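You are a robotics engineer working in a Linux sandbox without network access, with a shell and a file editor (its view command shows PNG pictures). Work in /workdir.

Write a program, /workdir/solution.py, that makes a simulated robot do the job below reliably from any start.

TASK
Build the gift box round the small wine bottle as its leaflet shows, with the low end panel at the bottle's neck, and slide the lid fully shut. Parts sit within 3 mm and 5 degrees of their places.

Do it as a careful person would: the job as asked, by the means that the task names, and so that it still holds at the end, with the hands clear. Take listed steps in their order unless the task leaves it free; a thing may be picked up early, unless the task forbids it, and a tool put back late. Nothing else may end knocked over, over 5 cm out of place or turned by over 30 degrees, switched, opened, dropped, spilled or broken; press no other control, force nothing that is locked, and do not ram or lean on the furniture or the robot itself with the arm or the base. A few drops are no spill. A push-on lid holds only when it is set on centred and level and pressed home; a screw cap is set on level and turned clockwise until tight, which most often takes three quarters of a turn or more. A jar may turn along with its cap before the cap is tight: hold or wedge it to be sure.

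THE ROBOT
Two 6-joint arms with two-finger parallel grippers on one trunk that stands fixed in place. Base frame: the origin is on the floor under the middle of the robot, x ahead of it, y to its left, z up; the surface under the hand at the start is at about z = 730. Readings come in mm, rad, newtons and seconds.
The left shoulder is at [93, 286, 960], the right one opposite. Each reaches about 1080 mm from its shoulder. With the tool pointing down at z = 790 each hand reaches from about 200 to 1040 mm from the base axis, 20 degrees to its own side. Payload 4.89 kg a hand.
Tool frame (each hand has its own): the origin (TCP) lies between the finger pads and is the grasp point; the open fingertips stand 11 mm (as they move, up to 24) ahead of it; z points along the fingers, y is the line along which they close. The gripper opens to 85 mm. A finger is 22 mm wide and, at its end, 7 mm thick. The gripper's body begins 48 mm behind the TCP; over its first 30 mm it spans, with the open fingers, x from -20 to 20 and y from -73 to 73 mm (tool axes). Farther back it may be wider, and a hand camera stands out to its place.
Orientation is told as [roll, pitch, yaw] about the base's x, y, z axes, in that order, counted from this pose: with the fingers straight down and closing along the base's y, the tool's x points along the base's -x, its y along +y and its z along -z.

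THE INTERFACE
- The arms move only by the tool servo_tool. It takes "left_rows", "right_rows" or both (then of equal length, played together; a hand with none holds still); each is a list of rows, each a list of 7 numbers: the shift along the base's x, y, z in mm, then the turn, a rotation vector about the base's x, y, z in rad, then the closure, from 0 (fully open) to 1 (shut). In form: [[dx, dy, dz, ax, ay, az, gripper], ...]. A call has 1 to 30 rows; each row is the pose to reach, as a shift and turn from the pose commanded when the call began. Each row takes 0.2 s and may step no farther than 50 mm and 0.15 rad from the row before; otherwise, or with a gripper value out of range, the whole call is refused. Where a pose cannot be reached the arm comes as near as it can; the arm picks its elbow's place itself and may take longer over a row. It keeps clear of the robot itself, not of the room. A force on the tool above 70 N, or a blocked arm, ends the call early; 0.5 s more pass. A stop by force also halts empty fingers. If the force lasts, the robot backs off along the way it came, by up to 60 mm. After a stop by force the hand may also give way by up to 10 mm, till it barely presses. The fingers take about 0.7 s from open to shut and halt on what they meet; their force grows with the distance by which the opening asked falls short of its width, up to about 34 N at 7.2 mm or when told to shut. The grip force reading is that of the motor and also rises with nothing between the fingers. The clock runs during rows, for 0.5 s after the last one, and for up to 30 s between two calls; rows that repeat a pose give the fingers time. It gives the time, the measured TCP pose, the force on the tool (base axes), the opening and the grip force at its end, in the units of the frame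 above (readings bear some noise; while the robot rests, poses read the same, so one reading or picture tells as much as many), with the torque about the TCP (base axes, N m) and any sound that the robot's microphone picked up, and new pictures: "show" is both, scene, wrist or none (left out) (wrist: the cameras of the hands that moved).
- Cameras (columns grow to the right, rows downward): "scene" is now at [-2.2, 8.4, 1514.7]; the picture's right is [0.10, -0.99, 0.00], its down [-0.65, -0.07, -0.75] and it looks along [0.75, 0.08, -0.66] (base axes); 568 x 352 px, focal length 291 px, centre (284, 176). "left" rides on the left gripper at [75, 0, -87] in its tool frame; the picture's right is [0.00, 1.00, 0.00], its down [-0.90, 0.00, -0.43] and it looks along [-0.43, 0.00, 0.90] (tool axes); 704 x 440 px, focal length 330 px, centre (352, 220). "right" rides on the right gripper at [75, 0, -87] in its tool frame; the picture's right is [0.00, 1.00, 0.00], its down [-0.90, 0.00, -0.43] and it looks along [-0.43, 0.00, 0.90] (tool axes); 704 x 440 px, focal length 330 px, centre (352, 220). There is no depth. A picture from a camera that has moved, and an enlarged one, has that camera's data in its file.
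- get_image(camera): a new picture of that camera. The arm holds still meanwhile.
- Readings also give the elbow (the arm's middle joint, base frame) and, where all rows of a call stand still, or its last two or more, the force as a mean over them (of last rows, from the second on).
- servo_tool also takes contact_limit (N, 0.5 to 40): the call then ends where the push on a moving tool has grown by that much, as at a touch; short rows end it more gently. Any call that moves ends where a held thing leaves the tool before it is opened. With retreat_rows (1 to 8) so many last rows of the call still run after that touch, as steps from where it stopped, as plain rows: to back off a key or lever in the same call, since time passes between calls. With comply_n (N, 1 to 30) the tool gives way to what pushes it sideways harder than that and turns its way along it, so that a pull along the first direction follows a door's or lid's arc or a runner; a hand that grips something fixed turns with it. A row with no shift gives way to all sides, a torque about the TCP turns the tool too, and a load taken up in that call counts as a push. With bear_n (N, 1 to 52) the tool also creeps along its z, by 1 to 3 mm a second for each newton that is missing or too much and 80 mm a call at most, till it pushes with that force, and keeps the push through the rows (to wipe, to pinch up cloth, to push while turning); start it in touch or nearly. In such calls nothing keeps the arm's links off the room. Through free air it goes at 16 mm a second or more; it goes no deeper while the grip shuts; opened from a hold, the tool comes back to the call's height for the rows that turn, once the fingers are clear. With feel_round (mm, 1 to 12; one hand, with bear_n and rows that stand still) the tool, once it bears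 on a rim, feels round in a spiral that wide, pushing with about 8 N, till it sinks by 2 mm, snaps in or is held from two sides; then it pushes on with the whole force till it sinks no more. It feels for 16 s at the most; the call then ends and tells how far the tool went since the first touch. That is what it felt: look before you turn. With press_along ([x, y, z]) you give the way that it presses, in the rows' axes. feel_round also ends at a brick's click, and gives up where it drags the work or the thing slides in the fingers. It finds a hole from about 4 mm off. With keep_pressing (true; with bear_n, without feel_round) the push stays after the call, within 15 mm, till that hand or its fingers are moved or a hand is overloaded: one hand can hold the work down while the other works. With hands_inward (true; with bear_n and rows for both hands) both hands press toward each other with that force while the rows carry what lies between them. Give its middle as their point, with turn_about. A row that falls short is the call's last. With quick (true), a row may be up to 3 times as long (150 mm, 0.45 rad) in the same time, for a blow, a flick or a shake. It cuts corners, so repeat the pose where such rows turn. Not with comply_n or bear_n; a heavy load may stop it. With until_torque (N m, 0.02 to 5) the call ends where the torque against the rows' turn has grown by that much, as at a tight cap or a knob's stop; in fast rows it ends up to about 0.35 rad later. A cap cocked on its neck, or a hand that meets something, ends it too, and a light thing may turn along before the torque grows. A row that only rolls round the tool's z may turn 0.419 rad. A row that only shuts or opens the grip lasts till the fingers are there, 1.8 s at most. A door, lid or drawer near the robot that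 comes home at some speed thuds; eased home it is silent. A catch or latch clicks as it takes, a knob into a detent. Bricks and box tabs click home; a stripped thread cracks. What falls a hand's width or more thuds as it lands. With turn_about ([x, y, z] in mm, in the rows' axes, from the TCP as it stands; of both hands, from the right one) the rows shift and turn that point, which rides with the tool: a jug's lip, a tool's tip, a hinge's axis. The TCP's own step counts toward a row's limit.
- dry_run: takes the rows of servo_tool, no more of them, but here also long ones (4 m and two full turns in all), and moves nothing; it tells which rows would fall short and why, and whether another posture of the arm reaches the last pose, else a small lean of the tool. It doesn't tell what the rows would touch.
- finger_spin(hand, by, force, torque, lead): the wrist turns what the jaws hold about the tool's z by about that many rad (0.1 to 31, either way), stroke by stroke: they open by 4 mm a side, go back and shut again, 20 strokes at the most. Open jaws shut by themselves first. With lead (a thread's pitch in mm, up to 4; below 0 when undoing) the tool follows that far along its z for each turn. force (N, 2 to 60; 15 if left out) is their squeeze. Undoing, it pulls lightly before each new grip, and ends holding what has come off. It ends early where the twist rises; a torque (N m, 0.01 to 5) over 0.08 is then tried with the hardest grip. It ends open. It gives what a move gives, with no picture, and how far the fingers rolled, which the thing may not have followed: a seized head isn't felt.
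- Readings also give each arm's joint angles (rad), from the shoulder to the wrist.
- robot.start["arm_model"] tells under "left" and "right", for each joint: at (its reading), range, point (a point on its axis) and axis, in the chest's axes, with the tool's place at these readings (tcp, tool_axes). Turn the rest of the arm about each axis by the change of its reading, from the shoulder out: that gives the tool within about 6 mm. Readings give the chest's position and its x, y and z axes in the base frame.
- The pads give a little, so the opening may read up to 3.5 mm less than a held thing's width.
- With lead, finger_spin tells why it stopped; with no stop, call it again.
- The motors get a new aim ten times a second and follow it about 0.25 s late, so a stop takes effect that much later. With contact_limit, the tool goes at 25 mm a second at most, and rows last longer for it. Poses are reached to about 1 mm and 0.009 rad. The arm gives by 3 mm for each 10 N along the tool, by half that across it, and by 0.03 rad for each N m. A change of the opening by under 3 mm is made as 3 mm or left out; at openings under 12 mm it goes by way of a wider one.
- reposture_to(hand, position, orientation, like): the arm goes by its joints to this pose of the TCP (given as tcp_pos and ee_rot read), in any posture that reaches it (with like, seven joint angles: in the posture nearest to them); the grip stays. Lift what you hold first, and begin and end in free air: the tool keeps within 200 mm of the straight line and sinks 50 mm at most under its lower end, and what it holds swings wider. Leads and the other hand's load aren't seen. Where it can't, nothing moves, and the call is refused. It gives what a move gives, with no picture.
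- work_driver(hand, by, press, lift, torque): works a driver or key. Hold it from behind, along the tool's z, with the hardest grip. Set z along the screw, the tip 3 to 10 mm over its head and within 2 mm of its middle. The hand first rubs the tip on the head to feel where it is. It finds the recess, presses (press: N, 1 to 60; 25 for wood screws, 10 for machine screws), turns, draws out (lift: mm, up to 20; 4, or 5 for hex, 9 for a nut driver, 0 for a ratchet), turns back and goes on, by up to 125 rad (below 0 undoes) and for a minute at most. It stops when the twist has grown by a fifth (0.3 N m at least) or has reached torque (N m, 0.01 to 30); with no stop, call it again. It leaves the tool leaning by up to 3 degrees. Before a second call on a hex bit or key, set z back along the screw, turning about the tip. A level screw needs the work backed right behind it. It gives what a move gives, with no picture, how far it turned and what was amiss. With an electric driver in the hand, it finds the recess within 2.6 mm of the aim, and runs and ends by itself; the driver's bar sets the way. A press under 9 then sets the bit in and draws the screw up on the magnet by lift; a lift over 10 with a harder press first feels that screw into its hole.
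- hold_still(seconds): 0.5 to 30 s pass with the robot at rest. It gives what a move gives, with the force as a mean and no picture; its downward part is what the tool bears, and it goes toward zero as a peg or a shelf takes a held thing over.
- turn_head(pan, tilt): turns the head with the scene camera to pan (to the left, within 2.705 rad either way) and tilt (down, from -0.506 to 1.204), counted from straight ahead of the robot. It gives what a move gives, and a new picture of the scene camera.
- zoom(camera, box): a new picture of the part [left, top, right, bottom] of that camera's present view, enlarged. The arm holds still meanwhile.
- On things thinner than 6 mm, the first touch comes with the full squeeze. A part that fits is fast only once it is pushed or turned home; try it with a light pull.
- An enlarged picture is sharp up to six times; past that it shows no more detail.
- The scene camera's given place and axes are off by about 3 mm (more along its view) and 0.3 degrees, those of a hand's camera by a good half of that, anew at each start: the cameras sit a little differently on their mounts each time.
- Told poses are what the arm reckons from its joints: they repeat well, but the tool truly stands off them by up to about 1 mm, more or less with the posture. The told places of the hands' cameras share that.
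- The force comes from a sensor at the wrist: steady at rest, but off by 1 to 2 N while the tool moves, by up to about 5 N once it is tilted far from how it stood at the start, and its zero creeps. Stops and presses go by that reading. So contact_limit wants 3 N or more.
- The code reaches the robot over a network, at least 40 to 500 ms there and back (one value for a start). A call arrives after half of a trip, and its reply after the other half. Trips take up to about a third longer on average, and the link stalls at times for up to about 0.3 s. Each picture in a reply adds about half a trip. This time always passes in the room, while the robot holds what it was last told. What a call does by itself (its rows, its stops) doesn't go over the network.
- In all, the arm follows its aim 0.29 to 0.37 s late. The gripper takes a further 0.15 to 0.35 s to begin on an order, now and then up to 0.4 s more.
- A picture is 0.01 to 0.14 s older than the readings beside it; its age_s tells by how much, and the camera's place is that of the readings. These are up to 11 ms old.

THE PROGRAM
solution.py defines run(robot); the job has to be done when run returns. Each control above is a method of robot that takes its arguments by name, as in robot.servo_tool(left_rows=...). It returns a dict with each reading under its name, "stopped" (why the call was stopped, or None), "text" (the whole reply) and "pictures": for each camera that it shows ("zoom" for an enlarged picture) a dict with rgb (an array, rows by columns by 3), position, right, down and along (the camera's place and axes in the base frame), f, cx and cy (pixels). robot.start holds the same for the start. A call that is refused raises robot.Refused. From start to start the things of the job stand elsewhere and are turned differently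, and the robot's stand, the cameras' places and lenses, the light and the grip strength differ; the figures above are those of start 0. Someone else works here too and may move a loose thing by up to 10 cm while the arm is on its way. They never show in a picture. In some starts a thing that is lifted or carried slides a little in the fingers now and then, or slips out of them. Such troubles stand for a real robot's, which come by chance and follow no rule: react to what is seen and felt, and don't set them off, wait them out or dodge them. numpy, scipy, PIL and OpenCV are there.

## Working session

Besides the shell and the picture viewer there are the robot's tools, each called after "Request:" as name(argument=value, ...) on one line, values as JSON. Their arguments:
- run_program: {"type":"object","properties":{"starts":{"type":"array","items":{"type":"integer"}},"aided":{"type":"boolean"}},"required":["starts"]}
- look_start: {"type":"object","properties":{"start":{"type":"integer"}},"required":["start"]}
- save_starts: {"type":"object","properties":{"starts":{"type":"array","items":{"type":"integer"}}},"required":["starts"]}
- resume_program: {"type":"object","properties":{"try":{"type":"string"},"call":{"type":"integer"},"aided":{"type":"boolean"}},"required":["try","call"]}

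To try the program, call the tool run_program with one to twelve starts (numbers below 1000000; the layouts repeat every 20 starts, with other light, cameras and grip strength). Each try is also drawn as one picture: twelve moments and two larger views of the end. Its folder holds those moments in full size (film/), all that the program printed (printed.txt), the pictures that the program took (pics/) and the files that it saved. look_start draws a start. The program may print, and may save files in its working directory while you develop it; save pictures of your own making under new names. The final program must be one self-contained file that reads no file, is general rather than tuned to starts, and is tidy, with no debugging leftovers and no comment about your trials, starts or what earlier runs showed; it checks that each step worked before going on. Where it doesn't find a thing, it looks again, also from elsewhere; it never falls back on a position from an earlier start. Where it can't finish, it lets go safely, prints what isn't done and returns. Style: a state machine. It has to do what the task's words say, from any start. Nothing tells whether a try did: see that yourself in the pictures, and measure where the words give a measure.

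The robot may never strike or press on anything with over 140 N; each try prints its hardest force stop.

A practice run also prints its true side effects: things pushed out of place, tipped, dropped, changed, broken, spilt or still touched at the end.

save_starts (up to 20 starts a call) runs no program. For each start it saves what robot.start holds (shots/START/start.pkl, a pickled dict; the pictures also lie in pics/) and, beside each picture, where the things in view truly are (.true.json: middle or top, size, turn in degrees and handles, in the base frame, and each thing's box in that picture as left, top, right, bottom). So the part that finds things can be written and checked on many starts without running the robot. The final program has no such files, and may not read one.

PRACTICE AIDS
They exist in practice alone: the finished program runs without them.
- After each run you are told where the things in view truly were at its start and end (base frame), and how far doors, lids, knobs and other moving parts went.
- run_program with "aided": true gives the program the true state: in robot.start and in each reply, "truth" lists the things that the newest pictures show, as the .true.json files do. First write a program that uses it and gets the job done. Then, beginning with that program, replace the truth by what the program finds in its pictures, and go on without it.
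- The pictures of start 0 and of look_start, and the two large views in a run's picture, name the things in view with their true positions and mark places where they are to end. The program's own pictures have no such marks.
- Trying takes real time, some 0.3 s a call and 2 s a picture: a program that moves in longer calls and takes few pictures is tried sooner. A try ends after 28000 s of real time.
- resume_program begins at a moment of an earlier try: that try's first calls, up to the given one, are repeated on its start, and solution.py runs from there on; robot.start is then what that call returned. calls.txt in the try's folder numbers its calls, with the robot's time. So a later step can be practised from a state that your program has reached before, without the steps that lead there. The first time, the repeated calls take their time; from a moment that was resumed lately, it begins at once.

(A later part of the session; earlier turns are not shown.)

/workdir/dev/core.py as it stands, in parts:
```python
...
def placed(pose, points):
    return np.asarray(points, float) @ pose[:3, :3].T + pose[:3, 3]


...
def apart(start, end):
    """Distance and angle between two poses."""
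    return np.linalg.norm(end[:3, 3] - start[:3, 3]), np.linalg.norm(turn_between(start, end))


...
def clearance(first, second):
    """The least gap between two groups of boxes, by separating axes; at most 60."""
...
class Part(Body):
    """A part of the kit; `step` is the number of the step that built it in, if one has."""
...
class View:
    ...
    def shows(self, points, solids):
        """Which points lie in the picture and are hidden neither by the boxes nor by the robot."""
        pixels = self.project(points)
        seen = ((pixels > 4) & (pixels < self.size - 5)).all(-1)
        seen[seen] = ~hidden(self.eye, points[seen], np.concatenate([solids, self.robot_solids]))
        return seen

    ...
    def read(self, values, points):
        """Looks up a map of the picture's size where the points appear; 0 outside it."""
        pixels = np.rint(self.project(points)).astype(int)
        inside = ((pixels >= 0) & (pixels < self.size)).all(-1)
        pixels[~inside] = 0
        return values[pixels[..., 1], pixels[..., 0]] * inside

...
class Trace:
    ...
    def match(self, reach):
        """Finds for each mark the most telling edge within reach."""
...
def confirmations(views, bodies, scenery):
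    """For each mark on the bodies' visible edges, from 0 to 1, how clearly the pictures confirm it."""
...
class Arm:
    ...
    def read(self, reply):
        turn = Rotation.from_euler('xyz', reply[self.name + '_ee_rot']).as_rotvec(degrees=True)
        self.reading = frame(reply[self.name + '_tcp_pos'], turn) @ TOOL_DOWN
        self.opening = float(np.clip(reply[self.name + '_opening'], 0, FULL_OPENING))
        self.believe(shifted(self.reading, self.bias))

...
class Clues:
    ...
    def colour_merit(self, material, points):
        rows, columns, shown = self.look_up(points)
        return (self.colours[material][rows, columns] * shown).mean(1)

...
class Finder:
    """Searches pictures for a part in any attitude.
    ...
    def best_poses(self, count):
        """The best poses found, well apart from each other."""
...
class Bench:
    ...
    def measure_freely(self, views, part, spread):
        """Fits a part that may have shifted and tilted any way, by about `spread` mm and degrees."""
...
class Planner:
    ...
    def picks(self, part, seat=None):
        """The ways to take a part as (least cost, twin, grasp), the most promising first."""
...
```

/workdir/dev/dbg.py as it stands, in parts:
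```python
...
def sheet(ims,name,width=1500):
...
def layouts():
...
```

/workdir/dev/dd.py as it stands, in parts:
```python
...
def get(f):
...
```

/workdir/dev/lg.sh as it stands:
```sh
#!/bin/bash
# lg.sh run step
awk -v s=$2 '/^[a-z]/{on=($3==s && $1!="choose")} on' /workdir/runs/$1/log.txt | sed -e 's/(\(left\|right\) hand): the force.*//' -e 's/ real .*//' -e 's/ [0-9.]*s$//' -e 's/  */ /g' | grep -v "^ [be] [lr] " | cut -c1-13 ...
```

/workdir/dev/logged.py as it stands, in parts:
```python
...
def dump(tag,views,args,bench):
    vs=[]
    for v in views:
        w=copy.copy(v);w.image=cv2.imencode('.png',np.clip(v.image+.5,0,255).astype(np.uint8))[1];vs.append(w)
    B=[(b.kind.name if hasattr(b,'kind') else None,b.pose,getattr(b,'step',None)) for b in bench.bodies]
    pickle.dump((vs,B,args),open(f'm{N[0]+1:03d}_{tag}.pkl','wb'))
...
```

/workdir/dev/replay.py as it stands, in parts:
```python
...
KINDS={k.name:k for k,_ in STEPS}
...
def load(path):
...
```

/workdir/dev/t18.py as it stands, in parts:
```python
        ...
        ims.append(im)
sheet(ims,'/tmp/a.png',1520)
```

```bash
cd /workdir/dev; python brief.py 031_start101 031_start103 031_start105 031_start107 | cut -c1-150
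```

```text
== 031_start101
  carry 3 120  FORCED DROP corner post 19 [ -69. -167. 74.1]
  carry 3 120  SETBACK the corner post has slipped out of the fingers
  search 3 123  27 locate 4 corner post [486.3 300.2 769.8] [-0.6 -0.1 0.8] -1 0.55 6.7s
  approach 3 140  28 loose d [ 3.2 -3.9 0. ] [-49.8 -11.9 75. ] sup [0.16, 0.57] 0.32
  approach 3 140  SETBACK the corner post is not where it was
  search 3 143  32 locate 4 corner post [603.9 -96. 790.3] [-0. 0. 1.] -0 0.0 5.4s
  search 3 143  33 locate 4 corner post [603.9 -96. 790.3] [-0. 0. 1.] -0 0.0 6.2s
  search 3 143  34 locate 4 corner post [603.9 -96. 790.3] [-0. 0. 1.] -0 0.0 11.6s
  search 3 143  35 locate 3 corner post [ 603.8 -196. 790.3] [-0. 0. 1.] -90 0.0 8.2s
  search 3 143  36 locate 3 corner post [475. 17.9 765.3] [-0.5 -0.4 0.8] -0 0.64 15.2s
  search 3 143  37 locate 4 corner post [ 607.3 -245.2 792.2] [0. 0. 1.] -92 0.65 12.3s
  approach 3 205  38 loose d [11.1 -0.8 0. ] [-0.4 0.7 5.8] sup [0.15, 0.23] 0.19
  approach 3 205  SETBACK the corner post is not where it was
  search 3 208  42 locate 4 corner post [603.9 -96. 790.3] [-0. 0. 1.] -0 0.0 6.7s
  search 3 208  43 locate 4 corner post [603.9 -96. 790.3] [-0. 0. 1.] -0 0.0 10.2s
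  search 3 208  44 locate 4 corner post [603.9 -96. 790.3] [-0. 0. 1.] -0 0.0 14.5s
  search 3 208  45 locate 3 corner post [488.7 -19.5 746.3] [-0.1 1. 0.1] -163 0.55 8.7s
  search 3 208  46 locate 4 corner post [ 608.6 -196.9 793.9] [-0. 0. 1.] -2 0.7 12.3s
  approach 3 263  47 loose d [-8.3 1.1 -0.1] [ 1.5 -0.9 0.9] sup [0.32, 0.16] 0.22
  approach 3 263  SETBACK the corner post is not where it was
  search 3 266  51 locate 4 corner post [603.9 -96. 790.3] [-0. 0. 1.] -0 0.0 11.7s
  search 3 266  52 locate 4 corner post [473.6 -5.2 767.3] [-0.5 0.5 0.7] -108 0.67 7.9s
  approach 3 294  53 loose d [0.6 8.6 0.1] [ 0. -0.1 -1.3] sup [0.23, 0.46] 0.33
  approach 3 294  SETBACK the corner post is not where it was
  search 3 297  57 locate 4 corner post [603.9 -96. 790.3] [-0. 0. 1.] -0 0.0 7.2s
  search 3 297  58 locate 4 corner post [ 602.8 -244. 788.7] [-0. 0. 1.] 90 0.4 6.4s
  search 3 297  59 locate 3 corner post [649.9 -85.3 782.4] [-0.3 0.1 0.9] -103 0.52 6.5s
  search 3 297  60 locate 4 corner post [653.7 -83.8 783.8] [ 0. -0. 1.] -66 0.86 16.7s
  carry 5 382  FORCED DROP neck cradle 11 [-89.6 14. 48.9]
  carry 5 382  SETBACK the neck cradle has slipped out of the fingers
  search 5 385  71 locate 4 neck cradle [614.8 213. 760.5] [-0. 0. 1.] 140 0.66 6.0s
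  choose 5 418  plan bottle right cost 8.0 [ 0. 6.7 83.2] [ 0. -0.8 -0.6] w 52.0 72.0 True
  carry 9 512 hud, thud, thud']
  carry 9 512  FORCED DROP tall end panel 14 [-127.5 146.7 136.7]
  carry 9 512  SETBACK the tall end panel has slipped out of the fingers
  search 9 515  92 locate 4 tall end panel [734.5 227.6 794.7] [ 0. 0. -1.] 0 0.0 4.0s
  search 9 515  93 locate 4 tall end panel [742.4 239.6 797.7] [ 0. -0.1 1. ] 179 0.57 4.2s
  approach 9 542  94 loose d [ 3.9 -4.4 -0.1] [-0.4 0.1 1.4] sup [0.46, 0.14] 0.29
  approach 9 542  SETBACK the tall end panel is not where it was
  search 9 545  98 locate 4 tall end panel [734.5 227.6 794.7] [ 0. 0. -1.] 0 0.0 3.9s
  search 9 545  99 locate 4 tall end panel [734.5 227.6 794.7] [ 0. 0. -1.] 0 0.0 3.8s
  search 9 545  100 locate 3 tall end panel [917.8 217.5 767.3] [-0.1 -0. 1. ] -90 0.65 4.0s
  search 9 545  101 locate 4 tall end panel [735.4 221.2 794.8] [-0. -0. 1.] -164 0.73 4.7s
  approach 9 588  102 loose d [-3.4 -1.6 -0. ] [ 0.2 -0.8 0.7] sup [0.5, 0.49] 0.49
  approach 9 588  SETBACK the tall end panel is not where it was
  search 9 591  106 locate 4 tall end panel [734.5 227.6 794.7] [ 0. 0. -1.] 0 0.0 4.3s
  search 9 591  107 locate 4 tall end panel [739.5 234.5 797. ] [ 0. -0. 1.] 2 0.62 3.9s
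  approach 9 617  108 loose d [ 10. -10.3 0. ] [ 0.2 0. 10.1] sup [0.38, 0.41] 0.39
  approach 9 617  SETBACK the tall end panel is not where it was
  search 9 620  112 locate 4 tall end panel [734.5 227.6 794.7] [ 0. 0. -1.] 0 0.0 3.9s
  search 9 620  113 locate 4 tall end panel [ 764. -427. 760.1] [-1. -0.2 -0.1] -74 0.55 4.5s
  choose 9 646  plan tall end panel right cost 3.5 [-26.2 4.6 38. ] [ 0.5 -0.9 0. ] w 76.0 85.0 False
  approach 9 647  114 loose d [2. 0.4 0. ] [-0.1 0. -4.4] sup [0.05, 0.04] 0.04
  approach 9 647  SETBACK the tall end panel is not where it was
  search 9 650  118 locate 4 tall end panel [734.5 227.6 794.7] [ 0. 0. -1.] 0 0.0 6.3s
  search 9 650  119 locate 4 tall end panel [734.5 227.6 794.7] [ 0. 0. -1.] 0 0.0 4.6s
  search 9 650  120 locate 3 tall end panel [734.5 227.6 794.7] [ 0. 0. -1.] 0 0.0 3.8s
  search 9 650  121 locate 3 tall end panel [734.5 227.6 794.7] [ 0. 0. -1.] 0 0.0 5.7s
  search 9 650  122 locate 3 tall end panel [734.5 227.6 794.7] [ 0. 0. -1.] 0 0.0 4.6s
  search 9 650  123 locate 3 tall end panel [ 818.7 -455.5 760.3] [-0.1 -0.5 -0.8] -3 0.52 5.6s
  search 9 650  124 locate 4 tall end panel [734.5 227.6 794.7] [ 0. 0. -1.] 0 0.0 7.0s
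  search 9 650  125 locate 3 tall end panel [664.8 34.1 808.5] [ 0. 1. -0.] -53 0.58 4.4s
  search 9 650  126 locate 4 tall end panel [682. 48.4 793.9] [-0. 0. -1.] -90 0.5 6.3s
  choose 9 728  SETBACK no grasp suits the tall end panel
  search 9 728  130 locate 4 tall end panel [736.6 230. 796.3] [ 0. -0. -1.] -5 0.56 4.7s
  choose 9 742  SETBACK no grasp suits the tall end panel
  search 9 742  134 locate 4 tall end panel [674.6 354.9 785. ] [ 0. -0. -1.] -90 0.0 6.1s
  search 9 742  135 locate 4 tall end panel [734.5 227.6 794.7] [ 0. 0. -1.] 0 0.0 5.9s
  search 9 742  136 locate 3 tall end panel [923.3 197.8 762.6] [-0. -0. 1.] 92 0.56 4.4s
  search 9 742  137 locate 4 tall end panel [917.6 196.3 758.7] [0.3 0. 0.9] -90 0.53 6.5s
  choose 9 785  SETBACK no grasp suits the tall end panel
  end choose 9 785
== 031_start103
  search 0 38  12 locate 4 foot cradle [569.1 160.8 757.3] [-0. 0. 1.] -31 0.57 14.2s
  carry 2 97  FORCED DROP corner post 3 [-113.3 -220.3 74.6]
  carry 2 97  SETBACK the corner post has slipped out of the fingers
  search 2 100  23 locate 4 corner post [ 608.4 -179.2 797.4] [0. 0. 1.] -94 0.74 6.7s
  carry 3 141  FORCED DROP corner post 17 [ -78.2 -185.9 75.3]
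  carry 3 141  SETBACK the corner post has slipped out of the fingers
  search 3 144  31 locate 4 corner post [755.8 370.6 776.2] [ 0.1 -1. -0.2] -0 0.79 8.2s
  choose 3 160  SETBACK no grasp suits the corner post
  search 3 160  35 locate 4 corner post [716.5 350.4 852.2] [-0.6 -0.6 0.6] 117 0.6 7.5s
  approach 3 176  36 loose d [-0.2 -2.7 -0. ] [ 55. 50.8 -51.6] sup [0.44, 0.0] 0.44
  approach 3 176  SETBACK the corner post is not where it was
  search 3 179  40 locate 4 corner post [807.5 229.7 782. ] [-0. -0. 1.] -75 0.74 15.9s
  choose 3 195  plan corner post left cost 10.6 [ 0. 8.4 58.3] [ 0. -0.4 -0.9] w 18.0 38.0 True
  approach 3 195  41 loose d [ 7.4 2.2 -0. ] [-0.1 -0. 0.7] sup [0.09, 0.59] 0.4
  approach 3 195  SETBACK the corner post is not where it was
  search 3 198  45 locate 4 corner post [604.3 -96.7 790.3] [-0. 0. 1.] -0 0.0 9.4s
  search 3 198  46 locate 4 corner post [604.3 -96.7 790.3] [-0. 0. 1.] -0 0.0 7.1s
  search 3 198  47 locate 3 corner post [604.3 -96.7 790.3] [-0. 0. 1.] -0 0.0 7.6s
  search 3 198  48 locate 3 corner post [826.2 -60.5 783. ] [-0.2 0.3 0.9] -64 0.81 5.0s
  search 3 198  49 locate 4 corner post [753.4 9.7 823.9] [ 1. 0. -0.] 91 0.58 12.6s
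  choose 3 248  plan corner post left cost 3.0 [ 0. 14.9 38. ] [ 0. -1. 0.] w 18.0 38.0 False
  approach 3 249  50 loose d [-0.4 0.1 -0. ] [0. 0.3 0. ] sup [0.25, 0.6] 0.46
  approach 3 249  SETBACK the corner post is not where it was
  search 3 252  54 locate 4 corner post [655.2 -99.2 798.8] [-0.4 0.1 0.9] -79 0.72 9.4s
  approach 3 269  55 loose d [-1.9 -0. -0. ] [ 0.8 0.3 -0.2] sup [0.35, 0.6] 0.43
  approach 3 269  SETBACK the corner post is not where it was
  search 3 272  59 locate 4 corner post [649. -97.8 783.3] [-0. 0. 1.] -77 0.89 10.5s
  align 3 295  61 held d [ 0.5 -0.6 0.2] [-0.4 0. 0.2] sup [0.96, 0.92, 0.39] 0.63
  inspect 3 302  62 old 2 d [1.6 0.3 0.2] [ 0.1 2.9 -0.8] 0.61
  approach 4 307  64 loose d [ 0.9 -0.6 0.1] [-0.1 -0.1 0.1] sup [0.95, 0.18] 0.55
  inspect 4 321  65 box d [-4.3 0.3 -0.7] [0. 0. 0.] sup [0.49, 0.86, 0.96] 0.79
  approach 5 324  67 loose d [ 2.3 1.3 -0.2] [ 0.1 -0.3 0.6] sup [0.82, 0.22] 0.52
  insert 5 339  SETBACK the neck cradle sticks 5 mm before its seat
  align 5 344  70 held d [-0.2 0.1 -0. ] [ 0.1 0. -0. ] sup [0.65, 0.3, 0.45] 0.55
  insert 5 348  SETBACK the neck cradle sticks 6 mm before its seat
  align 5 353  71 held d [-0.3 0.1 -0.1] [-0.1 0.1 -0. ] sup [0.55, 0.0, 0.74] 0.62
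  align 5 353  72 held d [-1.4 -0.9 1. ] [-0.4 0.1 -0.2] sup [0.31, 0.0, 0.78] 0.51
  align 5 353  73 held d [ 0.7 0.2 -0.1] [ 0. 0.1 -0.1] sup [0.44, 0.05, 0.82] 0.6
  insert 5 365  SETBACK the neck cradle sticks 5 mm before its seat
  align 5 370  74 held d [ 0.5 0. -0.4] [-0.2 0. -0. ] sup [0.52, 0.1, 0.8] 0.64
  insert 5 374  SETBACK the neck cradle sticks 5 mm before its seat
  insert 5 383  SETBACK the neck cradle sticks 5 mm before its seat
  insert 5 392  SETBACK the neck cradle sticks 5 mm before its seat
  align 5 397  77 held d [-0.8 0.4 0. ] [0.1 0. 0.1] sup [0.62, 0.1, 0.69] 0.64
  insert 5 401  SETBACK the neck cradle sticks 5 mm before its seat
  insert 5 410  SETBACK the neck cradle sticks 5 mm before its seat
  end insert 5 410
== 031_start105
  carry 0 59  FORCED DROP corner post 7 [ -74.7 -115.1 74.9]
  carry 0 59  SETBACK the corner post has slipped out of the fingers
  search 0 62  17 locate 4 corner post [865.9 249.6 759.6] [0.1 1. 0.2] 11 0.49 6.2s
  insert 1 121  SETBACK the corner post sticks 6 mm before its seat
  carry 2 142  FORCED DROP corner post 5 [-103.8 -173.6 74.5]
  carry 2 142  SETBACK the corner post has slipped out of the fingers
  search 2 145  30 locate 4 corner post [ 782.2 -176.5 756.3] [-0.5 0.9 0.2] 120 0.88 6.7s
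  choose 2 179  plan corner post right cost 9.5 [-13.8 0. 66.7] [ 0.9 0. -0.4] w 18.0 38.0 True
  approach 3 179  34 loose d [ 2.9 -0.6 0. ] [-0. -0. 0.6] sup [0.0, 0.03] 0.02
  approach 3 179  SETBACK the corner post is not where it was
  search 3 182  38 locate 4 corner post [632.4 129.1 789.9] [ 0. -0. 1.] -90 0.64 17.3s
  choose 3 197  SETBACK no grasp suits the corner post
  search 3 197  42 locate 4 corner post [ 563.3 -176.1 765.6] [-0.1 1. -0. ] -179 0.86 16.0s
  choose 3 213  plan corner post right cost 8.9 [ 8.4 0. 69.4] [-0.7 0. -0.7] w 18.0 38.0 True
  choose 3 230  SETBACK no grasp suits the foot cradle
  search 4 230  49 locate 4 foot cradle [494.9 433.6 732.7] [-1. 0.2 0. ] -101 0.82 10.1s
  choose 4 245  SETBACK no grasp suits the foot cradle
  search 4 245  53 locate 4 foot cradle [494.8 433.6 732.4] [-1. 0.2 0. ] -101 0.72 7.6s
  choose 4 259  SETBACK no grasp suits the foot cradle
  search 4 259  57 locate 4 foot cradle [494.9 433.5 732.6] [-1. 0.2 0. ] -101 0.79 7.8s
  choose 4 273  SETBACK no grasp suits the foot cradle
  search 4 273  61 locate 4 foot cradle [494.8 433.5 732.9] [-1. 0.2 0. ] 79 0.77 6.5s
  choose 4 287  SETBACK no grasp suits the foot cradle
  search 4 287  65 locate 4 foot cradle [495. 433.7 732.3] [-1. 0.2 0. ] 79 0.75 7.5s
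  choose 4 301  SETBACK no grasp suits the foot cradle
  search 4 301  69 locate 4 foot cradle [494.7 433.6 732.6] [-1. 0.2 0. ] 79 0.74 8.0s
  choose 4 315  SETBACK no grasp suits the foot cradle
  search 4 315  73 locate 4 foot cradle [494.8 433.6 732.7] [-1. 0.2 0. ] 79 0.81 6.4s
  choose 4 329  SETBACK no grasp suits the foot cradle
  end choose 4 329
== 031_start107
  carry 0 58 ud']
  carry 0 58  FORCED DROP corner post 13 [ -1. -2.2 148.8]
  carry 0 58  SETBACK the corner post has slipped out of the fingers
  search 0 61  17 locate 4 corner post [ 755.5 -195.9 790.3] [-0. 0. 1.] -90 0.0 4.9s
  choose 0 89  plan corner post right cost 9.4 [ 0. 20.2 32.6] [ 0. -1. 0.3] w 18.0 38.0 False
  choose 1 139  plan corner post left cost 6.6 [ 0. -6. 71.3] [ 0. 0.5 -0.9] w 18.0 38.0 True
  insert 2 152  SETBACK the corner post sticks 6 mm before its seat
  insert 2 161  SETBACK the corner post sticks 6 mm before its seat
  carry 3 184  FORCED DROP corner post 4 [-114.4 -315.2 73.8]
  carry 3 184  SETBACK the corner post has slipped out of the fingers
  search 3 187  36 locate 4 corner post [ 763.8 -292.6 789.3] [-0.1 -0. 1. ] -88 0.3 11.0s
  search 3 187  37 locate 4 corner post [ 762.2 -275.7 798.1] [ 0. -0. 1.] 167 0.91 14.8s
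  choose 3 234  plan foot cradle right cost 4.2 [ 0. 7.2 11.8] [ 0. -0.7 0.7] w 70.0 85.0 False
  approach 4 234  41 loose d [-0.5 -1.9 -0. ] [ 0. -0.1 -0. ] sup [0.23, 0.53] 0.32
  approach 4 234  SETBACK the foot cradle is not where it was
  search 4 237  45 locate 4 foot cradle [904.8 -35.1 776.6] [-0. 0. -1.] -163 0.64 4.7s
  choose 4 252  SETBACK no grasp suits the foot cradle
  search 4 252  49 locate 4 foot cradle [934.4 -25.7 802.4] [ 0.8 -0.6 -0.2] -60 0.56 13.1s
  choose 4 267  SETBACK no grasp suits the foot cradle
  search 4 267  53 locate 4 foot cradle [793.5 290.5 841.8] [ 0.4 0.8 -0.4] 136 0.7 9.2s
  choose 4 282  plan foot cradle right cost 9.1 [28.5 0. 7. ] [-0.7 0. 0.7] w 8.0 28.0 False
  approach 4 283  54 loose d [5.2 1.1 0. ] [-0. -0.3 -1.7] sup [0.42, 0.3] 0.44
  approach 4 283  SETBACK the foot cradle is not where it was
  search 4 286  58 locate 4 foot cradle [736.3 304.1 778.6] [0.1 1. 0.1] -89 0.55 10.4s
  choose 4 302  plan foot cradle right cost 7.1 [31. 0. 10.9] [-0.9 0. 0.4] w 8.0 28.0 False
  approach 4 303  59 loose d [-2. -1.3 0. ] [ 0. -0. -12.8] sup [0.06, 0.25] 0.17
  approach 4 303  SETBACK the foot cradle is not where it was
  search 4 306  63 locate 4 foot cradle [922. -37.7 796.4] [ 1. -0.1 -0.1] -12 0.37 6.8s
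  search 4 306  64 locate 4 foot cradle [885.4 129.8 761.9] [-0. 0. 1.] 0 0.0 6.2s
  search 4 306  65 locate 4 foot cradle [919. -55.3 776.6] [0. 0.1 1. ] -118 0.42 7.0s
  search 4 306  66 locate 3 foot cradle [929.3 176.8 798.4] [-1. 0.2 0.1] -11 0.67 4.5s
  search 4 306  67 locate 4 foot cradle [793.6 313.3 846.6] [ 0. 1. -0.] 179 0.86 5.3s
  choose 4 361  plan foot cradle right cost 8.7 [31.6 0. 12.4] [-1. 0. 0.3] w 8.0 28.0 False
  approach 4 362  68 loose d [ 0.4 -0.2 -0. ] [-0. 0.6 -0.6] sup [0.54, 0.0] 0.54
  grip 4 365  SETBACK the fingers have missed the foot cradle
  choose 4 369  plan foot cradle right cost 8.8 [31.6 0. 12.4] [-1. 0. 0.3] w 8.0 28.0 False
  approach 4 369  69 loose d [ 0.4 -0.1 -0. ] [ 0. 0.7 -0.1] sup [0.54, 0.0] 0.54
  grip 4 372  SETBACK the fingers have missed the foot cradle
  choose 4 376  plan foot cradle right cost 8.8 [31.6 0. 12.4] [-1. 0. 0.3] w 8.0 28.0 False
  approach 4 376  70 loose d [ 0.4 -0.2 0. ] [ 0. 0.6 -0.2] sup [0.54, 0.0] 0.54
  grip 4 379  SETBACK the fingers have missed the foot cradle
  end grip 4 379
```

```bash
cd /workdir/dev; cat > js.py <<'E'
import sys,glob,cv2
from dbg import sheet
ims=[]
for a in sys.argv[1:]:
    r,n=a.split('/');f=glob.glob('/workdir/runs/%s/m%03d_*.jpg'%(r,int(n)))[0];im=cv2.imread(f)
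    s=min(1,740/im.shape[1],260/im.shape[0]);im=cv2.resize(im,None,fx=s,fy=s,interpolation=cv2.INTER_AREA);cv2.putText(im,a[-6:],(3,14),0,.5,(0,255,255),1);ims.append(im)
sheet(ims,'/tmp/a.png',1500)
E
python js.py 031_start103/{31,35,40,48,54,59} 031_start107/{67,53}
```

```text
(no output)
```

View /tmp/a.png

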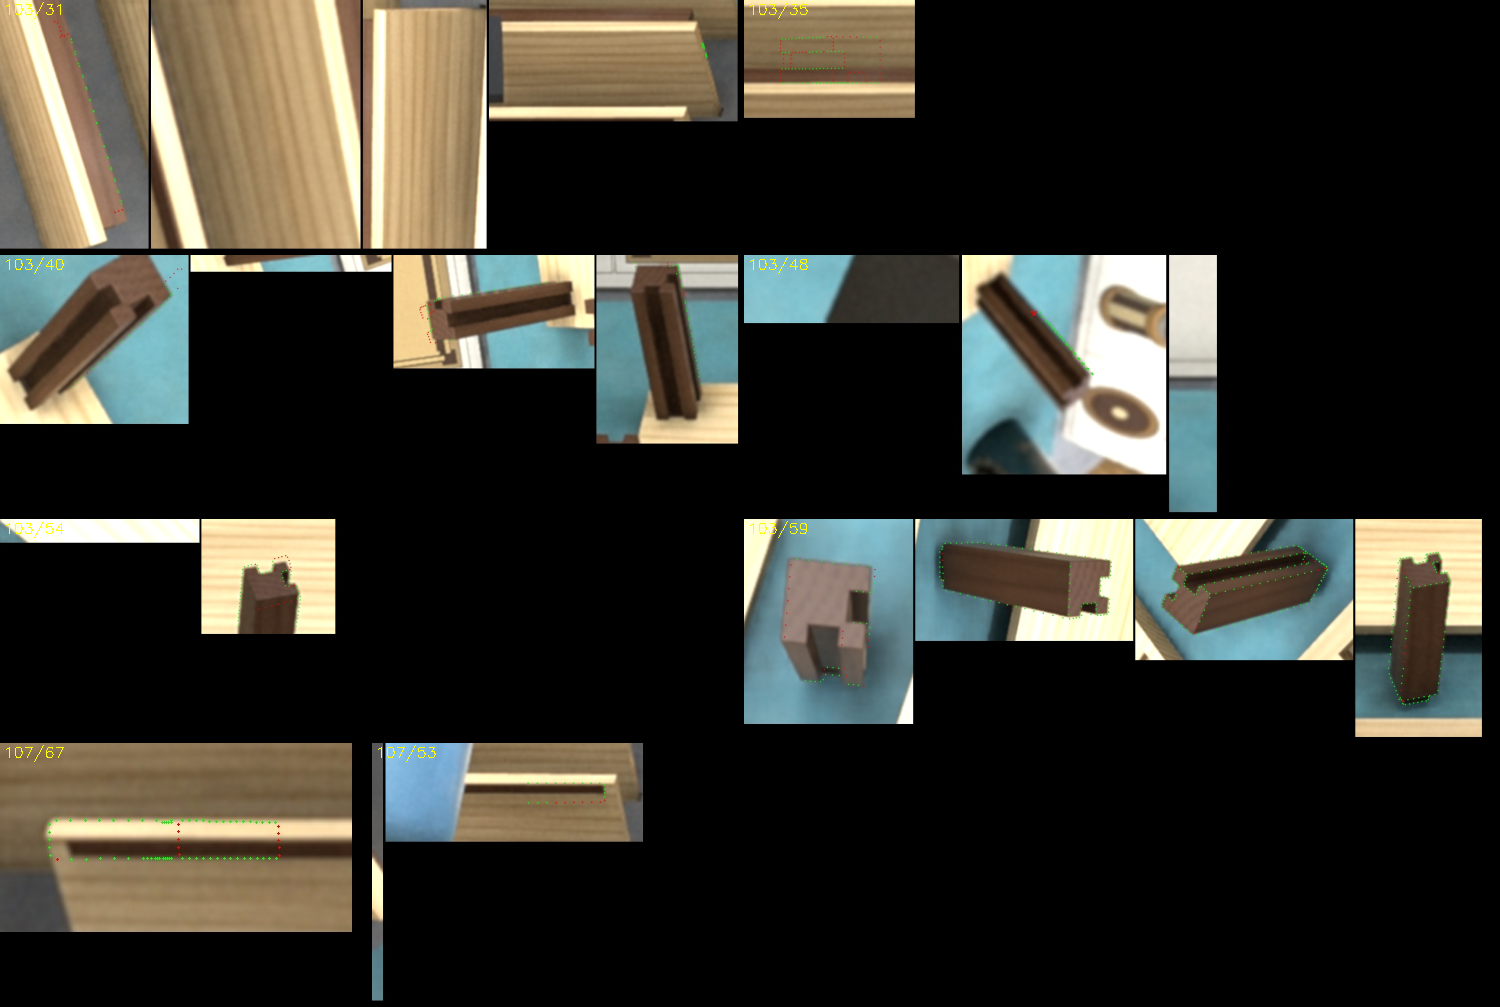

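```bash
cd /workdir/dev; export OMP_NUM_THREADS=1; cat > ld.py <<'E'
"""labelled locate dumps"""
from replay import *
import re
from dd import get
L=layouts()
def items(pat='031'):
    out=[]
    for d in sorted(glob.glob('/workdir/runs/%s_*'%pat)):
        lay=L[int(d.split('start')[1])%20];lines=open(d+'/log.txt').read().split('\n');picks=[];kind=None
        for i,l in enumerate(lines):
            m=re.match(r'\s+plan (.*) (left|right) ',l)
            if m: kind=m.group(1)
            m=re.match(r'\s+(\d+) loose .* (\S+) at \[(.*?)\]',l)
            if m and float(m.group(2))>.6: picks.append((int(m.group(1)),kind,np.array(m.group(3).split(),float)))
        for f in sorted(glob.glob(d+'/m*_locate.pkl')):
            n=int(f.split('/m')[-1][:3]);vs,B,a=pickle.load(open(f,'rb'))
            known=[placed(p,KINDS[k].shape.middle) for k,p,s in B[3:] if k==a[0]]
            lab=[p for k,kd,p in picks if k>n and kd==a[0] and not any(np.linalg.norm(p-q)<8 for q in known)][:1]
            if not lab: lab=[v[0] for k,v in lay.items() if a[0] in k and a[0] in('foot cradle','bottle') and 'neck' not in k and (a[0]!='bottle' or 'wine' in k)]
            out.append((f,n,a[0],len(vs),lab[0] if lab else None))
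    return out
def inview(views,b,p): return sum(bool(v.shows(p[None],np.concatenate([x.solids for x in b.bodies]))[0]) for v in views)
E
cat > t22.py <<'E'
from ld import *
from multiprocessing import Pool
def one(it):
    f,n,name,nv,lab=it;views,b,a=get(f);kind=KINDS[name];lost=Part(kind,a[1]);F=Finder(b,kind,views);rows=[]
    homes=[b.board.pose@h for k,h in RACKED if k is kind]+[b.floor.pose@h for k,h in STEPS if k is kind]
    homes=[h for h in homes if all(apart(h,p.pose)[0]>12 for p in b.parts)]
    for j,pose in enumerate([*F.best_poses(5),lost.pose,*homes]):
        p=Part(kind,pose);s=b.measure_freely(views,p,4.0)
        ev=[np.sum(confirmations([v],[p],b.bodies)-.4) for v in views]
        col=[sum(c.colour_merit(m,placed(p.pose,sp)[None])[0] for m,sp in kind.spots.items())/len(kind.spots) for c in F.clues]
        rows.append((j,p.pose,p.middle,s,ev,col,clearance(p.solids,np.concatenate([x.solids for x in b.bodies]))))
    return it,inview(views,b,lab) if lab is not None else None,rows
if __name__=='__main__':
    I=[i for i in items() if i[4] is not None and (i[2]!='bottle' or i[0][-22:-17] in('rt100','rt102','rt107'))];print(len(items()),len(I))
    I=[i for k,i in enumerate(I) if i[3]>1 or k%2==0 or i[2]=='foot cradle']
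    pickle.dump(Pool(2).map(one,I,1),open('/tmp/finds.pkl','wb'))
E
df -h /tmp | tail -1; rm -rf /tmp/cache_workdir_runs_031*; timeout 570 python t22.py
```

```text
/dev/vda        252G  7.9G   74G  10% /
340 231
```

```bash
cd /workdir/dev; export OMP_NUM_THREADS=1; ls -la /tmp/finds.pkl; nohup python t22.py > /tmp/t22.out 2>&1 &
cd /workdir/dev; python brief.py 031_start100 031_start102 031_start104 031_start106 | grep -v "has slipped" | cut -c1-140
```

```text
-rw-r--r-- 1 agent agent 610773 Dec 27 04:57 /tmp/finds.pkl
== 031_start100
  search 0 24  8 locate 4 bottle [ 0. 0. 828.] [0. 0. 1.] 0 0.0 5.3s
  insert 0 81  SETBACK the corner post sticks 6 mm before its seat
  carry 1 104  FORCED DROP corner post 5 [ 50.5 -109.8 74.8]
  search 1 108  23 locate 4 corner post [705.7 -93.4 790.3] [-0. 0. 1.] 0 0.0 7.5s
  search 1 108  24 locate 4 corner post [923.9 -53.9 751.4] [0.5 0.9 0. ] -171 0.93 8.6s
  carry 2 159  FORCED DROP corner post 8 [ -92.5 -141.3 74.7]
  search 2 162  32 locate 4 corner post [753.7 -54.8 765.8] [ 0.9 -0. 0.4] 88 0.85 16.8s
  choose 2 178  plan corner post left cost 3.1 [ 0. 10.3 44. ] [ 0. -0.9 -0.5] w 18.0 38.0 False
  choose 2 210  plan corner post right cost 9.9 [20.8 0. 35.3] [-1. 0. 0.1] w 18.0 38.0 False
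  insert 3 235  SETBACK the corner post sticks 6 mm before its seat
  choose 5 286  plan bottle right cost 8.1 [ 0. 6.7 83.2] [ 0. -0.8 -0.6] w 52.0 72.0 True
  approach 6 288  50 loose d [-0.2 -0.3 -0. ] [ 0. -0. 4.2] sup [0.77, 0.86] 0.82
  inspect 8 370  63 old 6 d [0.7 1.1 0.2] [-0.5 0. -0.2] 0.83
  carry 9 379  FORCED DROP tall end panel 2 [-73.6 218.6 136.4]
  search 9 382  68 locate 4 tall end panel [774. 360.1 794.9] [ 0. -0.2 1. ] -90 0.93 8.1s
  inspect 9 428  73 old 6 d [0.3 1.4 0.4] [-0.3 -0. -0. ] 0.83
  end finish 12 499
== 031_start102
  carry 1 77  FORCED DROP corner post 6 [ -81. -223. 83.7]
  search 1 80  20 locate 4 corner post [ 610.1 -164.5 767.3] [ 0.8 -0.4 0.4] -113 0.86 8.3s
  choose 1 114  plan corner post right cost 8.8 [ 0. -14.8 75.8] [ 0. 0.7 -0.7] w 18.0 38.0 True
  carry 3 137  FORCED DROP corner post 5 [ -51.5 -108.3 74.1]
  search 3 141  31 locate 4 corner post [625.1 -67.9 784. ] [ 0. -0. 1.] -20 0.91 7.5s
  insert 4 187  SETBACK the foot cradle sticks 6 mm before its seat
  carry 9 314  FORCED DROP tall end panel 11 [-132.1 177.3 136.6]
  search 9 317  59 locate 4 tall end panel [527.3 222.7 749.4] [-0.6 -0.8 -0.2] 138 0.76 7.5s
  choose 9 332  plan tall end panel left cost 7.6 [-22. 11.2 38. ] [-0.1 -1. 0. ] w 76.0 85.0 False
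  inspect 9 375  66 old 6 d [0.3 1.3 0.8] [-0.1 0. 0. ] 0.75
  lift 10 385 10 (left hand): the held thing left the tool; th
  search 10 387  72 locate 4 low end panel [625. 434.4 778.4] [0. 0. 1.] -90 0.89 7.7s
  align 11 461  83 old 1 d [ 0.4 -0.3 -1.8] [0.6 0.6 0. ] 0.88
  end finish 12 471
== 031_start104
  carry 0 59  FORCED DROP corner post 14 [-24.8 -27.9 74.5]
  choose 0 78  plan corner post left cost 6.5 [-14.9 0. 38. ] [1. 0. 0.] w 18.0 38.0 False
  insert 3 162  SETBACK the corner post sticks 7 mm before its seat
  approach 4 179  34 loose d [ 1.6 -0.4 -0.4] [-0.3 -0.2 -0.1] sup [0.91, 0.26] 0.57
  carry 4 185 hud']
  carry 4 185  FORCED DROP foot cradle 9 [-95.3 81.1 135.1]
  search 4 188  38 locate 4 foot cradle [660.6 108.7 756.8] [-0. -0. 1.] 92 0.87 12.7s
  choose 5 238  plan bottle right cost 7.4 [ 0. 6.7 83.2] [ 0. -0.8 -0.6] w 52.0 72.0 True
  align 8 304  56 old 0 d [-0.2 0.2 0.2] [ 0. -0.2 -0.2] 0.59
  align 9 336  61 held d [-6.5 -0.6 -6.4] [ 0.2 8.7 -0.2] sup [0.74, 0.92, 0.82] 0.82
  carry 10 371  FORCED DROP low end panel 18 [ -6.3 -56.4 140. ]
  search 10 374  70 locate 4 low end panel [795.6 29.6 835.3] [ 0.8 -0.6 0. ] 56 0.83 5.6s
  choose 10 390  plan low end panel left cost 6.4 [-23.5 -15.8 32. ] [0. 1. 0.] w 64.0 84.0 False
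  end finish 12 472
== 031_start106
  align 1 84  18 held d [ 0.4 -0.2 -4.5] [0.7 0.1 0.6] sup [1.0, 0.88, 0.81] 0.87
  carry 2 104 18 (right hand): the held thing left the tool; t
  search 2 106  25 locate 4 corner post [ 653.8 -295.7 790.3] [-0. 0. 1.] 0 0.0 5.6s
  search 2 106  26 locate 4 corner post [652.1 -52.4 751.8] [-1. 0.3 -0. ] -123 0.93 6.8s
  choose 2 135  plan corner post right cost 12.0 [20.3 0. 69.4] [-0.9 0. -0.4] w 18.0 38.0 True
  carry 3 159  FORCED DROP corner post 13 [-129.8 -242. 73.4]
  search 3 162  34 locate 4 corner post [534.8 312.5 767.3] [-0.6 -0. 0.8] -0 0.43 13.0s
  search 3 162  35 locate 4 corner post [ 643.3 -352.1 798.3] [-0. 0. 1.] 116 0.93 20.5s
  insert 3 200  SETBACK the corner post sticks 6 mm before its seat
  insert 3 209  SETBACK the corner post sticks 6 mm before its seat
  insert 3 218  SETBACK the corner post sticks 6 mm before its seat
  insert 3 227  SETBACK the corner post sticks 6 mm before its seat
  choose 3 242  plan foot cradle left cost 4.3 [ 0. -14.2 19. ] [0. 1. 0.] w 70.0 85.0 False
  choose 5 294  plan bottle right cost 7.1 [ 0. 6. 84.] [ 0. -0.7 -0.7] w 52.0 72.0 True
  approach 6 294  51 loose d [ 0.4 -0.2 -0.3] [-0.2 -0.2 -3.6] sup [0.66, 0.87] 0.8
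  approach 8 347  59 loose d [ 3.6 0.5 -0.6] [-0. -0.2 0.1] sup [0.95, 0.95] 0.95
  carry 9 385 hud']
  carry 9 385  FORCED DROP tall end panel 15 [-25.6 121.3 136.4]
  search 9 388  68 locate 4 tall end panel [667.7 43.9 744.6] [-0.2 -1. 0. ] -12 0.82 5.6s
  choose 9 404  SETBACK no grasp suits the tall end panel
  search 9 404  72 locate 4 tall end panel [667.9 43.7 744.4] [-0.2 -1. 0. ] 168 0.88 6.3s
  choose 9 419  SETBACK no grasp suits the tall end panel
  search 9 419  76 locate 4 tall end panel [667.8 44. 744.4] [-0.2 -1. 0. ] -12 0.88 7.3s
  choose 9 434  SETBACK no grasp suits the tall end panel
  search 9 434  80 locate 4 tall end panel [667.7 44. 744.6] [-0.2 -1. 0. ] 168 0.86 7.1s
  choose 9 449  SETBACK no grasp suits the tall end panel
  search 9 449  84 locate 4 tall end panel [667.7 43.9 744.6] [-0.2 -1. 0. ] -12 0.84 8.0s
  choose 9 464  SETBACK no grasp suits the tall end panel
  search 9 464  88 locate 4 tall end panel [667.8 43.8 744.6] [-0.2 -1. 0. ] -12 0.84 6.4s
  choose 9 479  SETBACK no grasp suits the tall end panel
  search 9 479  92 locate 4 tall end panel [667.7 43.9 744.6] [-0.2 -1. 0. ] -12 0.91 5.4s
  choose 9 494  SETBACK no grasp suits the tall end panel
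  end choose 9 494
```

```bash
cd /workdir/dev; pkill -f t22.py; cat > t23.py <<'E'
from ld import *
R=pickle.load(open('/tmp/finds.pkl','rb'))
W=25
T=[];Fa=[];missed=[]
for (f,n,name,nv,lab),iv,rows in R:
    tol=7 if nv>1 else 20
    sc=[(sum(r[4])+W*sum(r[5]),sum(r[4]),sum(r[5]),np.linalg.norm(r[2]-lab),r[3],r[6],sum(e>8 for e in r[4])) for r in rows]
    t=[s for s in sc if s[3]<tol];fa=[s for s in sc if s[3]>25 and s[3]>tol]
    tag=f.split('start')[1][:3]+f'/{n} {name[:6]} v{nv} in{iv}'
    if t: T.append((nv,tag,max(t),max(fa) if fa else None))
    else:
        if iv>=min(nv,2): missed.append(tag)
    if fa: Fa.append((nv,tag,max(fa)))
fm=lambda s:s and ' '.join(f'{x:.{2 if i in(2,4) else 0}f}' for i,x in enumerate(s))
for one in (True,False):
    print('--- single' if one else '--- multi')
    print('true, weakest:');[print(' ',t[1],fm(t[2]),'| alt',fm(t[3])) for t in sorted([t for t in T if (t[0]==1)==one],key=lambda t:t[2])[:14]]
    print('false, strongest:');[print(' ',t[1],fm(t[2])) for t in sorted([t for t in Fa if (t[0]==1)==one],key=lambda t:t[2])[::-1][:8]]
print(len(T),'missed',missed)
E
python t23.py
```

```text
--- single
true, weakest:
  105/62 foot c v1 in0 0 0 0.00 1 0.00 1 0 | alt 58 33 0.98 382 0.89 -1 1
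  105/63 foot c v1 in0 0 0 0.00 1 0.00 1 0 | alt 39 20 0.77 793 0.77 -3 1
  105/58 foot c v1 in0 0 0 0.00 1 0.00 1 0 | alt 61 38 0.90 383 0.76 -1 1
  105/59 foot c v1 in0 0 0 0.00 1 0.00 1 0 | alt 23 13 0.38 796 0.78 -1 1
  105/46 foot c v1 in0 0 0 0.00 1 0.00 1 0 | alt 58 35 0.95 562 0.76 -1 1
  105/47 foot c v1 in0 0 0 0.00 1 0.00 1 0 | alt 21 13 0.34 796 0.74 1 1
  105/50 foot c v1 in0 0 0 0.00 1 0.00 1 0 | alt 62 38 0.95 562 0.79 -1 1
  105/51 foot c v1 in0 0 0 0.00 1 0.00 1 0 | alt 37 23 0.56 793 0.72 -2 1
  105/70 foot c v1 in0 0 0 0.00 2 0.00 1 0 | alt 62 38 0.96 562 0.79 -1 1
  105/71 foot c v1 in0 0 0 0.00 2 0.00 1 0 | alt 35 21 0.58 794 0.73 -3 1
  105/54 foot c v1 in0 0 0 0.00 2 0.00 1 0 | alt 55 31 0.95 383 0.85 -1 1
  105/55 foot c v1 in0 0 0 0.00 2 0.00 1 0 | alt 37 22 0.63 793 0.73 -2 1
  105/66 foot c v1 in0 0 0 0.00 2 0.00 1 0 | alt 63 40 0.95 562 0.83 -1 1
  105/67 foot c v1 in0 0 0 0.00 2 0.00 1 0 | alt 29 20 0.38 793 0.64 -3 1
false, strongest:
  104/9 foot c v1 in1 104 80 0.98 31 0.94 -0 1
  104/11 foot c v1 in1 101 76 0.98 31 0.93 -0 1
  102/71 low en v1 in1 70 45 0.99 32 0.95 3 1
  105/66 foot c v1 in0 63 40 0.95 562 0.83 -1 1
  105/70 foot c v1 in0 62 38 0.96 562 0.79 -1 1
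  105/50 foot c v1 in0 62 38 0.95 562 0.79 -1 1
  105/58 foot c v1 in0 61 38 0.90 383 0.76 -1 1
  101/10 foot c v1 in0 59 38 0.84 231 0.84 -1 1
--- multi
true, weakest:
  100/14 foot c v4 in0 78 64 0.53 0 0.86 1 3 | alt 0 0 0.00 214 0.00 -8 0
  103/12 foot c v4 in4 153 56 3.88 2 0.56 2 2 | alt -49 -28 -0.84 167 0.58 -10 0
  101/71 neck c v4 in4 157 66 3.61 2 0.66 -0 2 | alt 0 0 0.00 143 0.00 -8 0
  104/70 low en v4 in4 171 135 1.42 1 0.83 -0 4 | alt 5 -10 0.61 132 0.38 -5 1
  102/72 low en v4 in4 179 105 2.93 0 0.89 -19 4 | alt 0 0 0.00 477 0.00 0 0
  101/60 corner v4 in4 179 131 1.94 0 0.86 0 3 | alt -2 -2 0.00 170 0.00 -8 0
  102/31 corner v4 in4 183 111 2.91 1 0.91 0 3 | alt 0 0 0.00 238 0.00 -7 0
  103/59 corner v4 in4 199 141 2.31 1 0.89 -0 3 | alt -1 -1 0.03 155 0.41 -4 0
  102/20 corner v4 in4 202 141 2.46 0 0.86 -1 4 | alt 0 0 0.00 344 0.00 -7 0
  106/13 foot c v4 in4 215 116 3.96 0 0.69 -0 4 | alt 0 0 0.00 429 0.00 -8 0
  106/35 corner v4 in4 215 142 2.90 1 0.84 1 3 | alt -44 -26 -0.74 96 0.27 -5 0
  100/32 corner v4 in4 217 142 3.01 1 0.85 0 4 | alt 0 0 0.00 288 0.00 -8 0
  105/18 corner v4 in4 225 146 3.15 1 0.90 -0 3 | alt -4 -3 -0.03 269 0.35 -8 0
  102/59 tall e v4 in4 227 132 3.79 0 0.76 -1 4 | alt -5 -7 0.06 167 0.32 -13 0
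false, strongest:
  100/24 corner v4 in1 312 220 3.67 172 0.93 0 4
  104/12 foot c v4 in4 230 140 3.58 33 0.75 1 3
  107/66 foot c v3 in0 74 39 1.42 177 0.77 -5 2
  105/38 corner v4 in0 72 66 0.22 313 0.65 -13 3
  101/32 corner v4 in0 52 6 1.83 529 0.46 39 1
  101/43 corner v4 in0 45 -5 1.99 366 0.47 60 1
  103/40 corner v4 in0 40 39 0.03 364 0.72 -5 2
  101/33 corner v4 in0 40 -6 1.84 528 0.40 37 1
83 missed ['100/20 corner v1 in1', '100/30 corner v1 in1', '101/25 corner v1 in1', '101/30 corner v1 in1', '101/48 corner v1 in1', '101/55 corner v1 in1', '102/17 corner v1 in1', '104/9 foot c v1 in1', '104/11 foot c v1 in1', '104/12 foot c v4 in4', '104/37 foot c v1 in1', '104/67 low en v1 in1', '105/28 corner v1 in1']
```

```bash
cd /workdir/dev; grep -c "post sticks" /workdir/runs/02[5-9]_*/log.txt | grep -v ":0"; grep -h " kit \| head " /workdir/runs/031_start10[03]/log.txt | sed 's/  */ /g' | cut -c1-170; bash lg.sh 031_start100 0 | tail -32 | head -24; bash lg.sh 031_start103 4
```

```text
/workdir/runs/029_start51/log.txt:2
 1 kit d [ 2.5 0.1 -0. ] [-0. 0. -0.1] sup [0.79, 0.0, 0.57] at [827.5 120.1 749. ] 0.1s
 2 kit d [ 6.7 0.5 -0. ] [ 0. -0. 0.1] sup [1.0, 1.0, 0.98, 1.0] [ 1.5 2.3 2.7 -0.4 -1.6 0.3] at [834.2 120.6 749. ] 0.4s
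 3 kit d [ 1.3 1.1 -0. ] [-0. -0. 0.] sup [1.0, 1.0, 1.0, 0.99] [ 0.1 -1.2 -0.5 0.7 1.1 2.2] at [835.5 121.7 749. ] 0.3s
 4 head d [0. 0. 0.] [0. 0. 0.] sup [1.0, 0.0, 1.0] [ 2.4 -3.2 -3.2 1.6 -1.8 -1. ] at [835.5 121.7 749. ] 0.5s
 1 kit d [-4.5 -0. -0. ] [-0. 0. 0.2] sup [1.0, 0.0, 1.0] at [730.5 120. 749. ] 0.1s
 2 kit d [ 6.6 -0.6 -0. ] [-0. -0. -0.2] sup [1.0, 1.0, 0.99, 1.0] [-2.6 2. -3.5 1.5 1.9 1. ] at [737.1 119.4 749. ] 0.4s
 3 kit d [-2.6 -1.3 -0. ] [-0. -0. -0.1] sup [0.99, 0.99, 1.0, 1.0] [-0.1 -0.6 -1.8 -2.9 2.1 1.2] at [734.5 118.1 749. ] 0.3s
 4 head d [0. 0. 0.] [0. 0. 0.] sup [1.0, 0.0, 1.0] [-1.5 -1.2 1.3 0.6 2.1 1.3] at [734.5 118.1 749. ] 0.5s
 14 locate 4 foot cradle [950.3 362.5 758.2] [ 0. -0.1 1. ] 122 0.86
approach step 0 call 69 t 152
 15 loose d [-1.4 0.1 0.9] [ 0.1 -0.1 -0.2] sup [0.66, 0.87] 0.76 at [704.2 -93.3 791.1]
grip step 0 call 73 t 169
 f [704.6 -94.4 829.9] [-0.6 -0.6 0.4] [10. -7. 0.]
 opening 18.1
lift step 0 call 75 t 176
 f [704.7 -93.8 869.8] [-1.3 -0.3 -0.4] [ 6. -18. -3.]
carry step 0 call 76 t 179
align step 0 call 77 t 187
 15 box d [-1.5 -1.8 0.7] [ 0. -0. -0.] sup [0.96, 1.0, 0.99] 0.99 at [834. 119.9 749.7]
 16 held d [0. 0.4 0.2] [-0.1 -0.2 0.1] sup [0.84, 0.86, 0.82] 0.84 at [887.5 230. 820.4]
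 f [887.3 226.4 859.1] [-0.1 0. 0. ] [-1. -1. -1.]
insert step 0 call 81 t 190
 ! 82 stopped in row 14 
 f [887.3 226. 835.7] [-0.7 0.6 1.6] [ -3. -12. 0.]
 ! 84 stopped in row 5 
 f [887.3 226.1 835.7] [-0.9 0.7 1.6] [ -5. -14. 0.]
 SETBACK the corner post sticks 6 mm before its seat
recover step 0 call 85 t 199
 f [886.9 226.2 857.5] [-0.2 -0.8 -0.4] [14. -2. -4.]
align step 0 call 86 t 201
 16 box d [ 0. 0.4 -0.3] [-0. -0. -0.] sup [0.96, 0.98, 0.98] 0.98 at [834.1 119.9 749.6]
 17 held d [-0.1 0.3 -0. ] [ 0.2 0. -0. ] sup [0.92, 0.87, 0.83] 0.87 at [886.3 227.1 819. ]
approach step 4 call 307 t 719
 64 loose d [ 0.9 -0.6 0.1] [-0.1 -0.1 0.1] sup [0.95, 0.18] 0.55 at [570. 160.1 757.4]
grip step 4 call 310 t 724
 f [569.6 161.2 770.2] [0.4 0.2 0.5] [-1. 4. 1.]
 opening 70.0
lift step 4 call 312 t 731
 f [569.4 161.3 800.4] [ 0.3 0.1 -0.7] [ 1. 4. -3.]
carry step 4 call 313 t 733
align step 4 call 314 t 736
 64 box d [1.7 1.5 0.5] [0.1 0.1 0.2] sup [0.91, 0.9, 0.96] 0.91 at [736.5 119.7 749.7]
 65 held d [ 0.4 -0.2 -0.3] [-0.2 -0.2 0.2] sup [0.67, 0.0, 0.81] 0.74 at [735.8 178. 791.1]
 f [735.8 181.2 805.5] [0.1 0.3 0. ] [-3. 1. -1.]
insert step 4 call 318 t 740
 f [736.3 180.8 776.3] [0.5 0.4 2.9] [-3. 15. 1.]
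 short 0.3
release step 4 call 319 t 744
inspect step 4 call 321 t 748
 65 box d [-4.3 0.3 -0.7] [0. 0. 0.] sup [0.49, 0.86, 0.96] 0.79 at [732.2 119.9 749.3]
 66 seated d [-0.1 0.1 0. ] [ 0.4 0. -0.4] sup [0.38, 0.82, 0.91] 0.69 at [732.2 180. 762.2]
```

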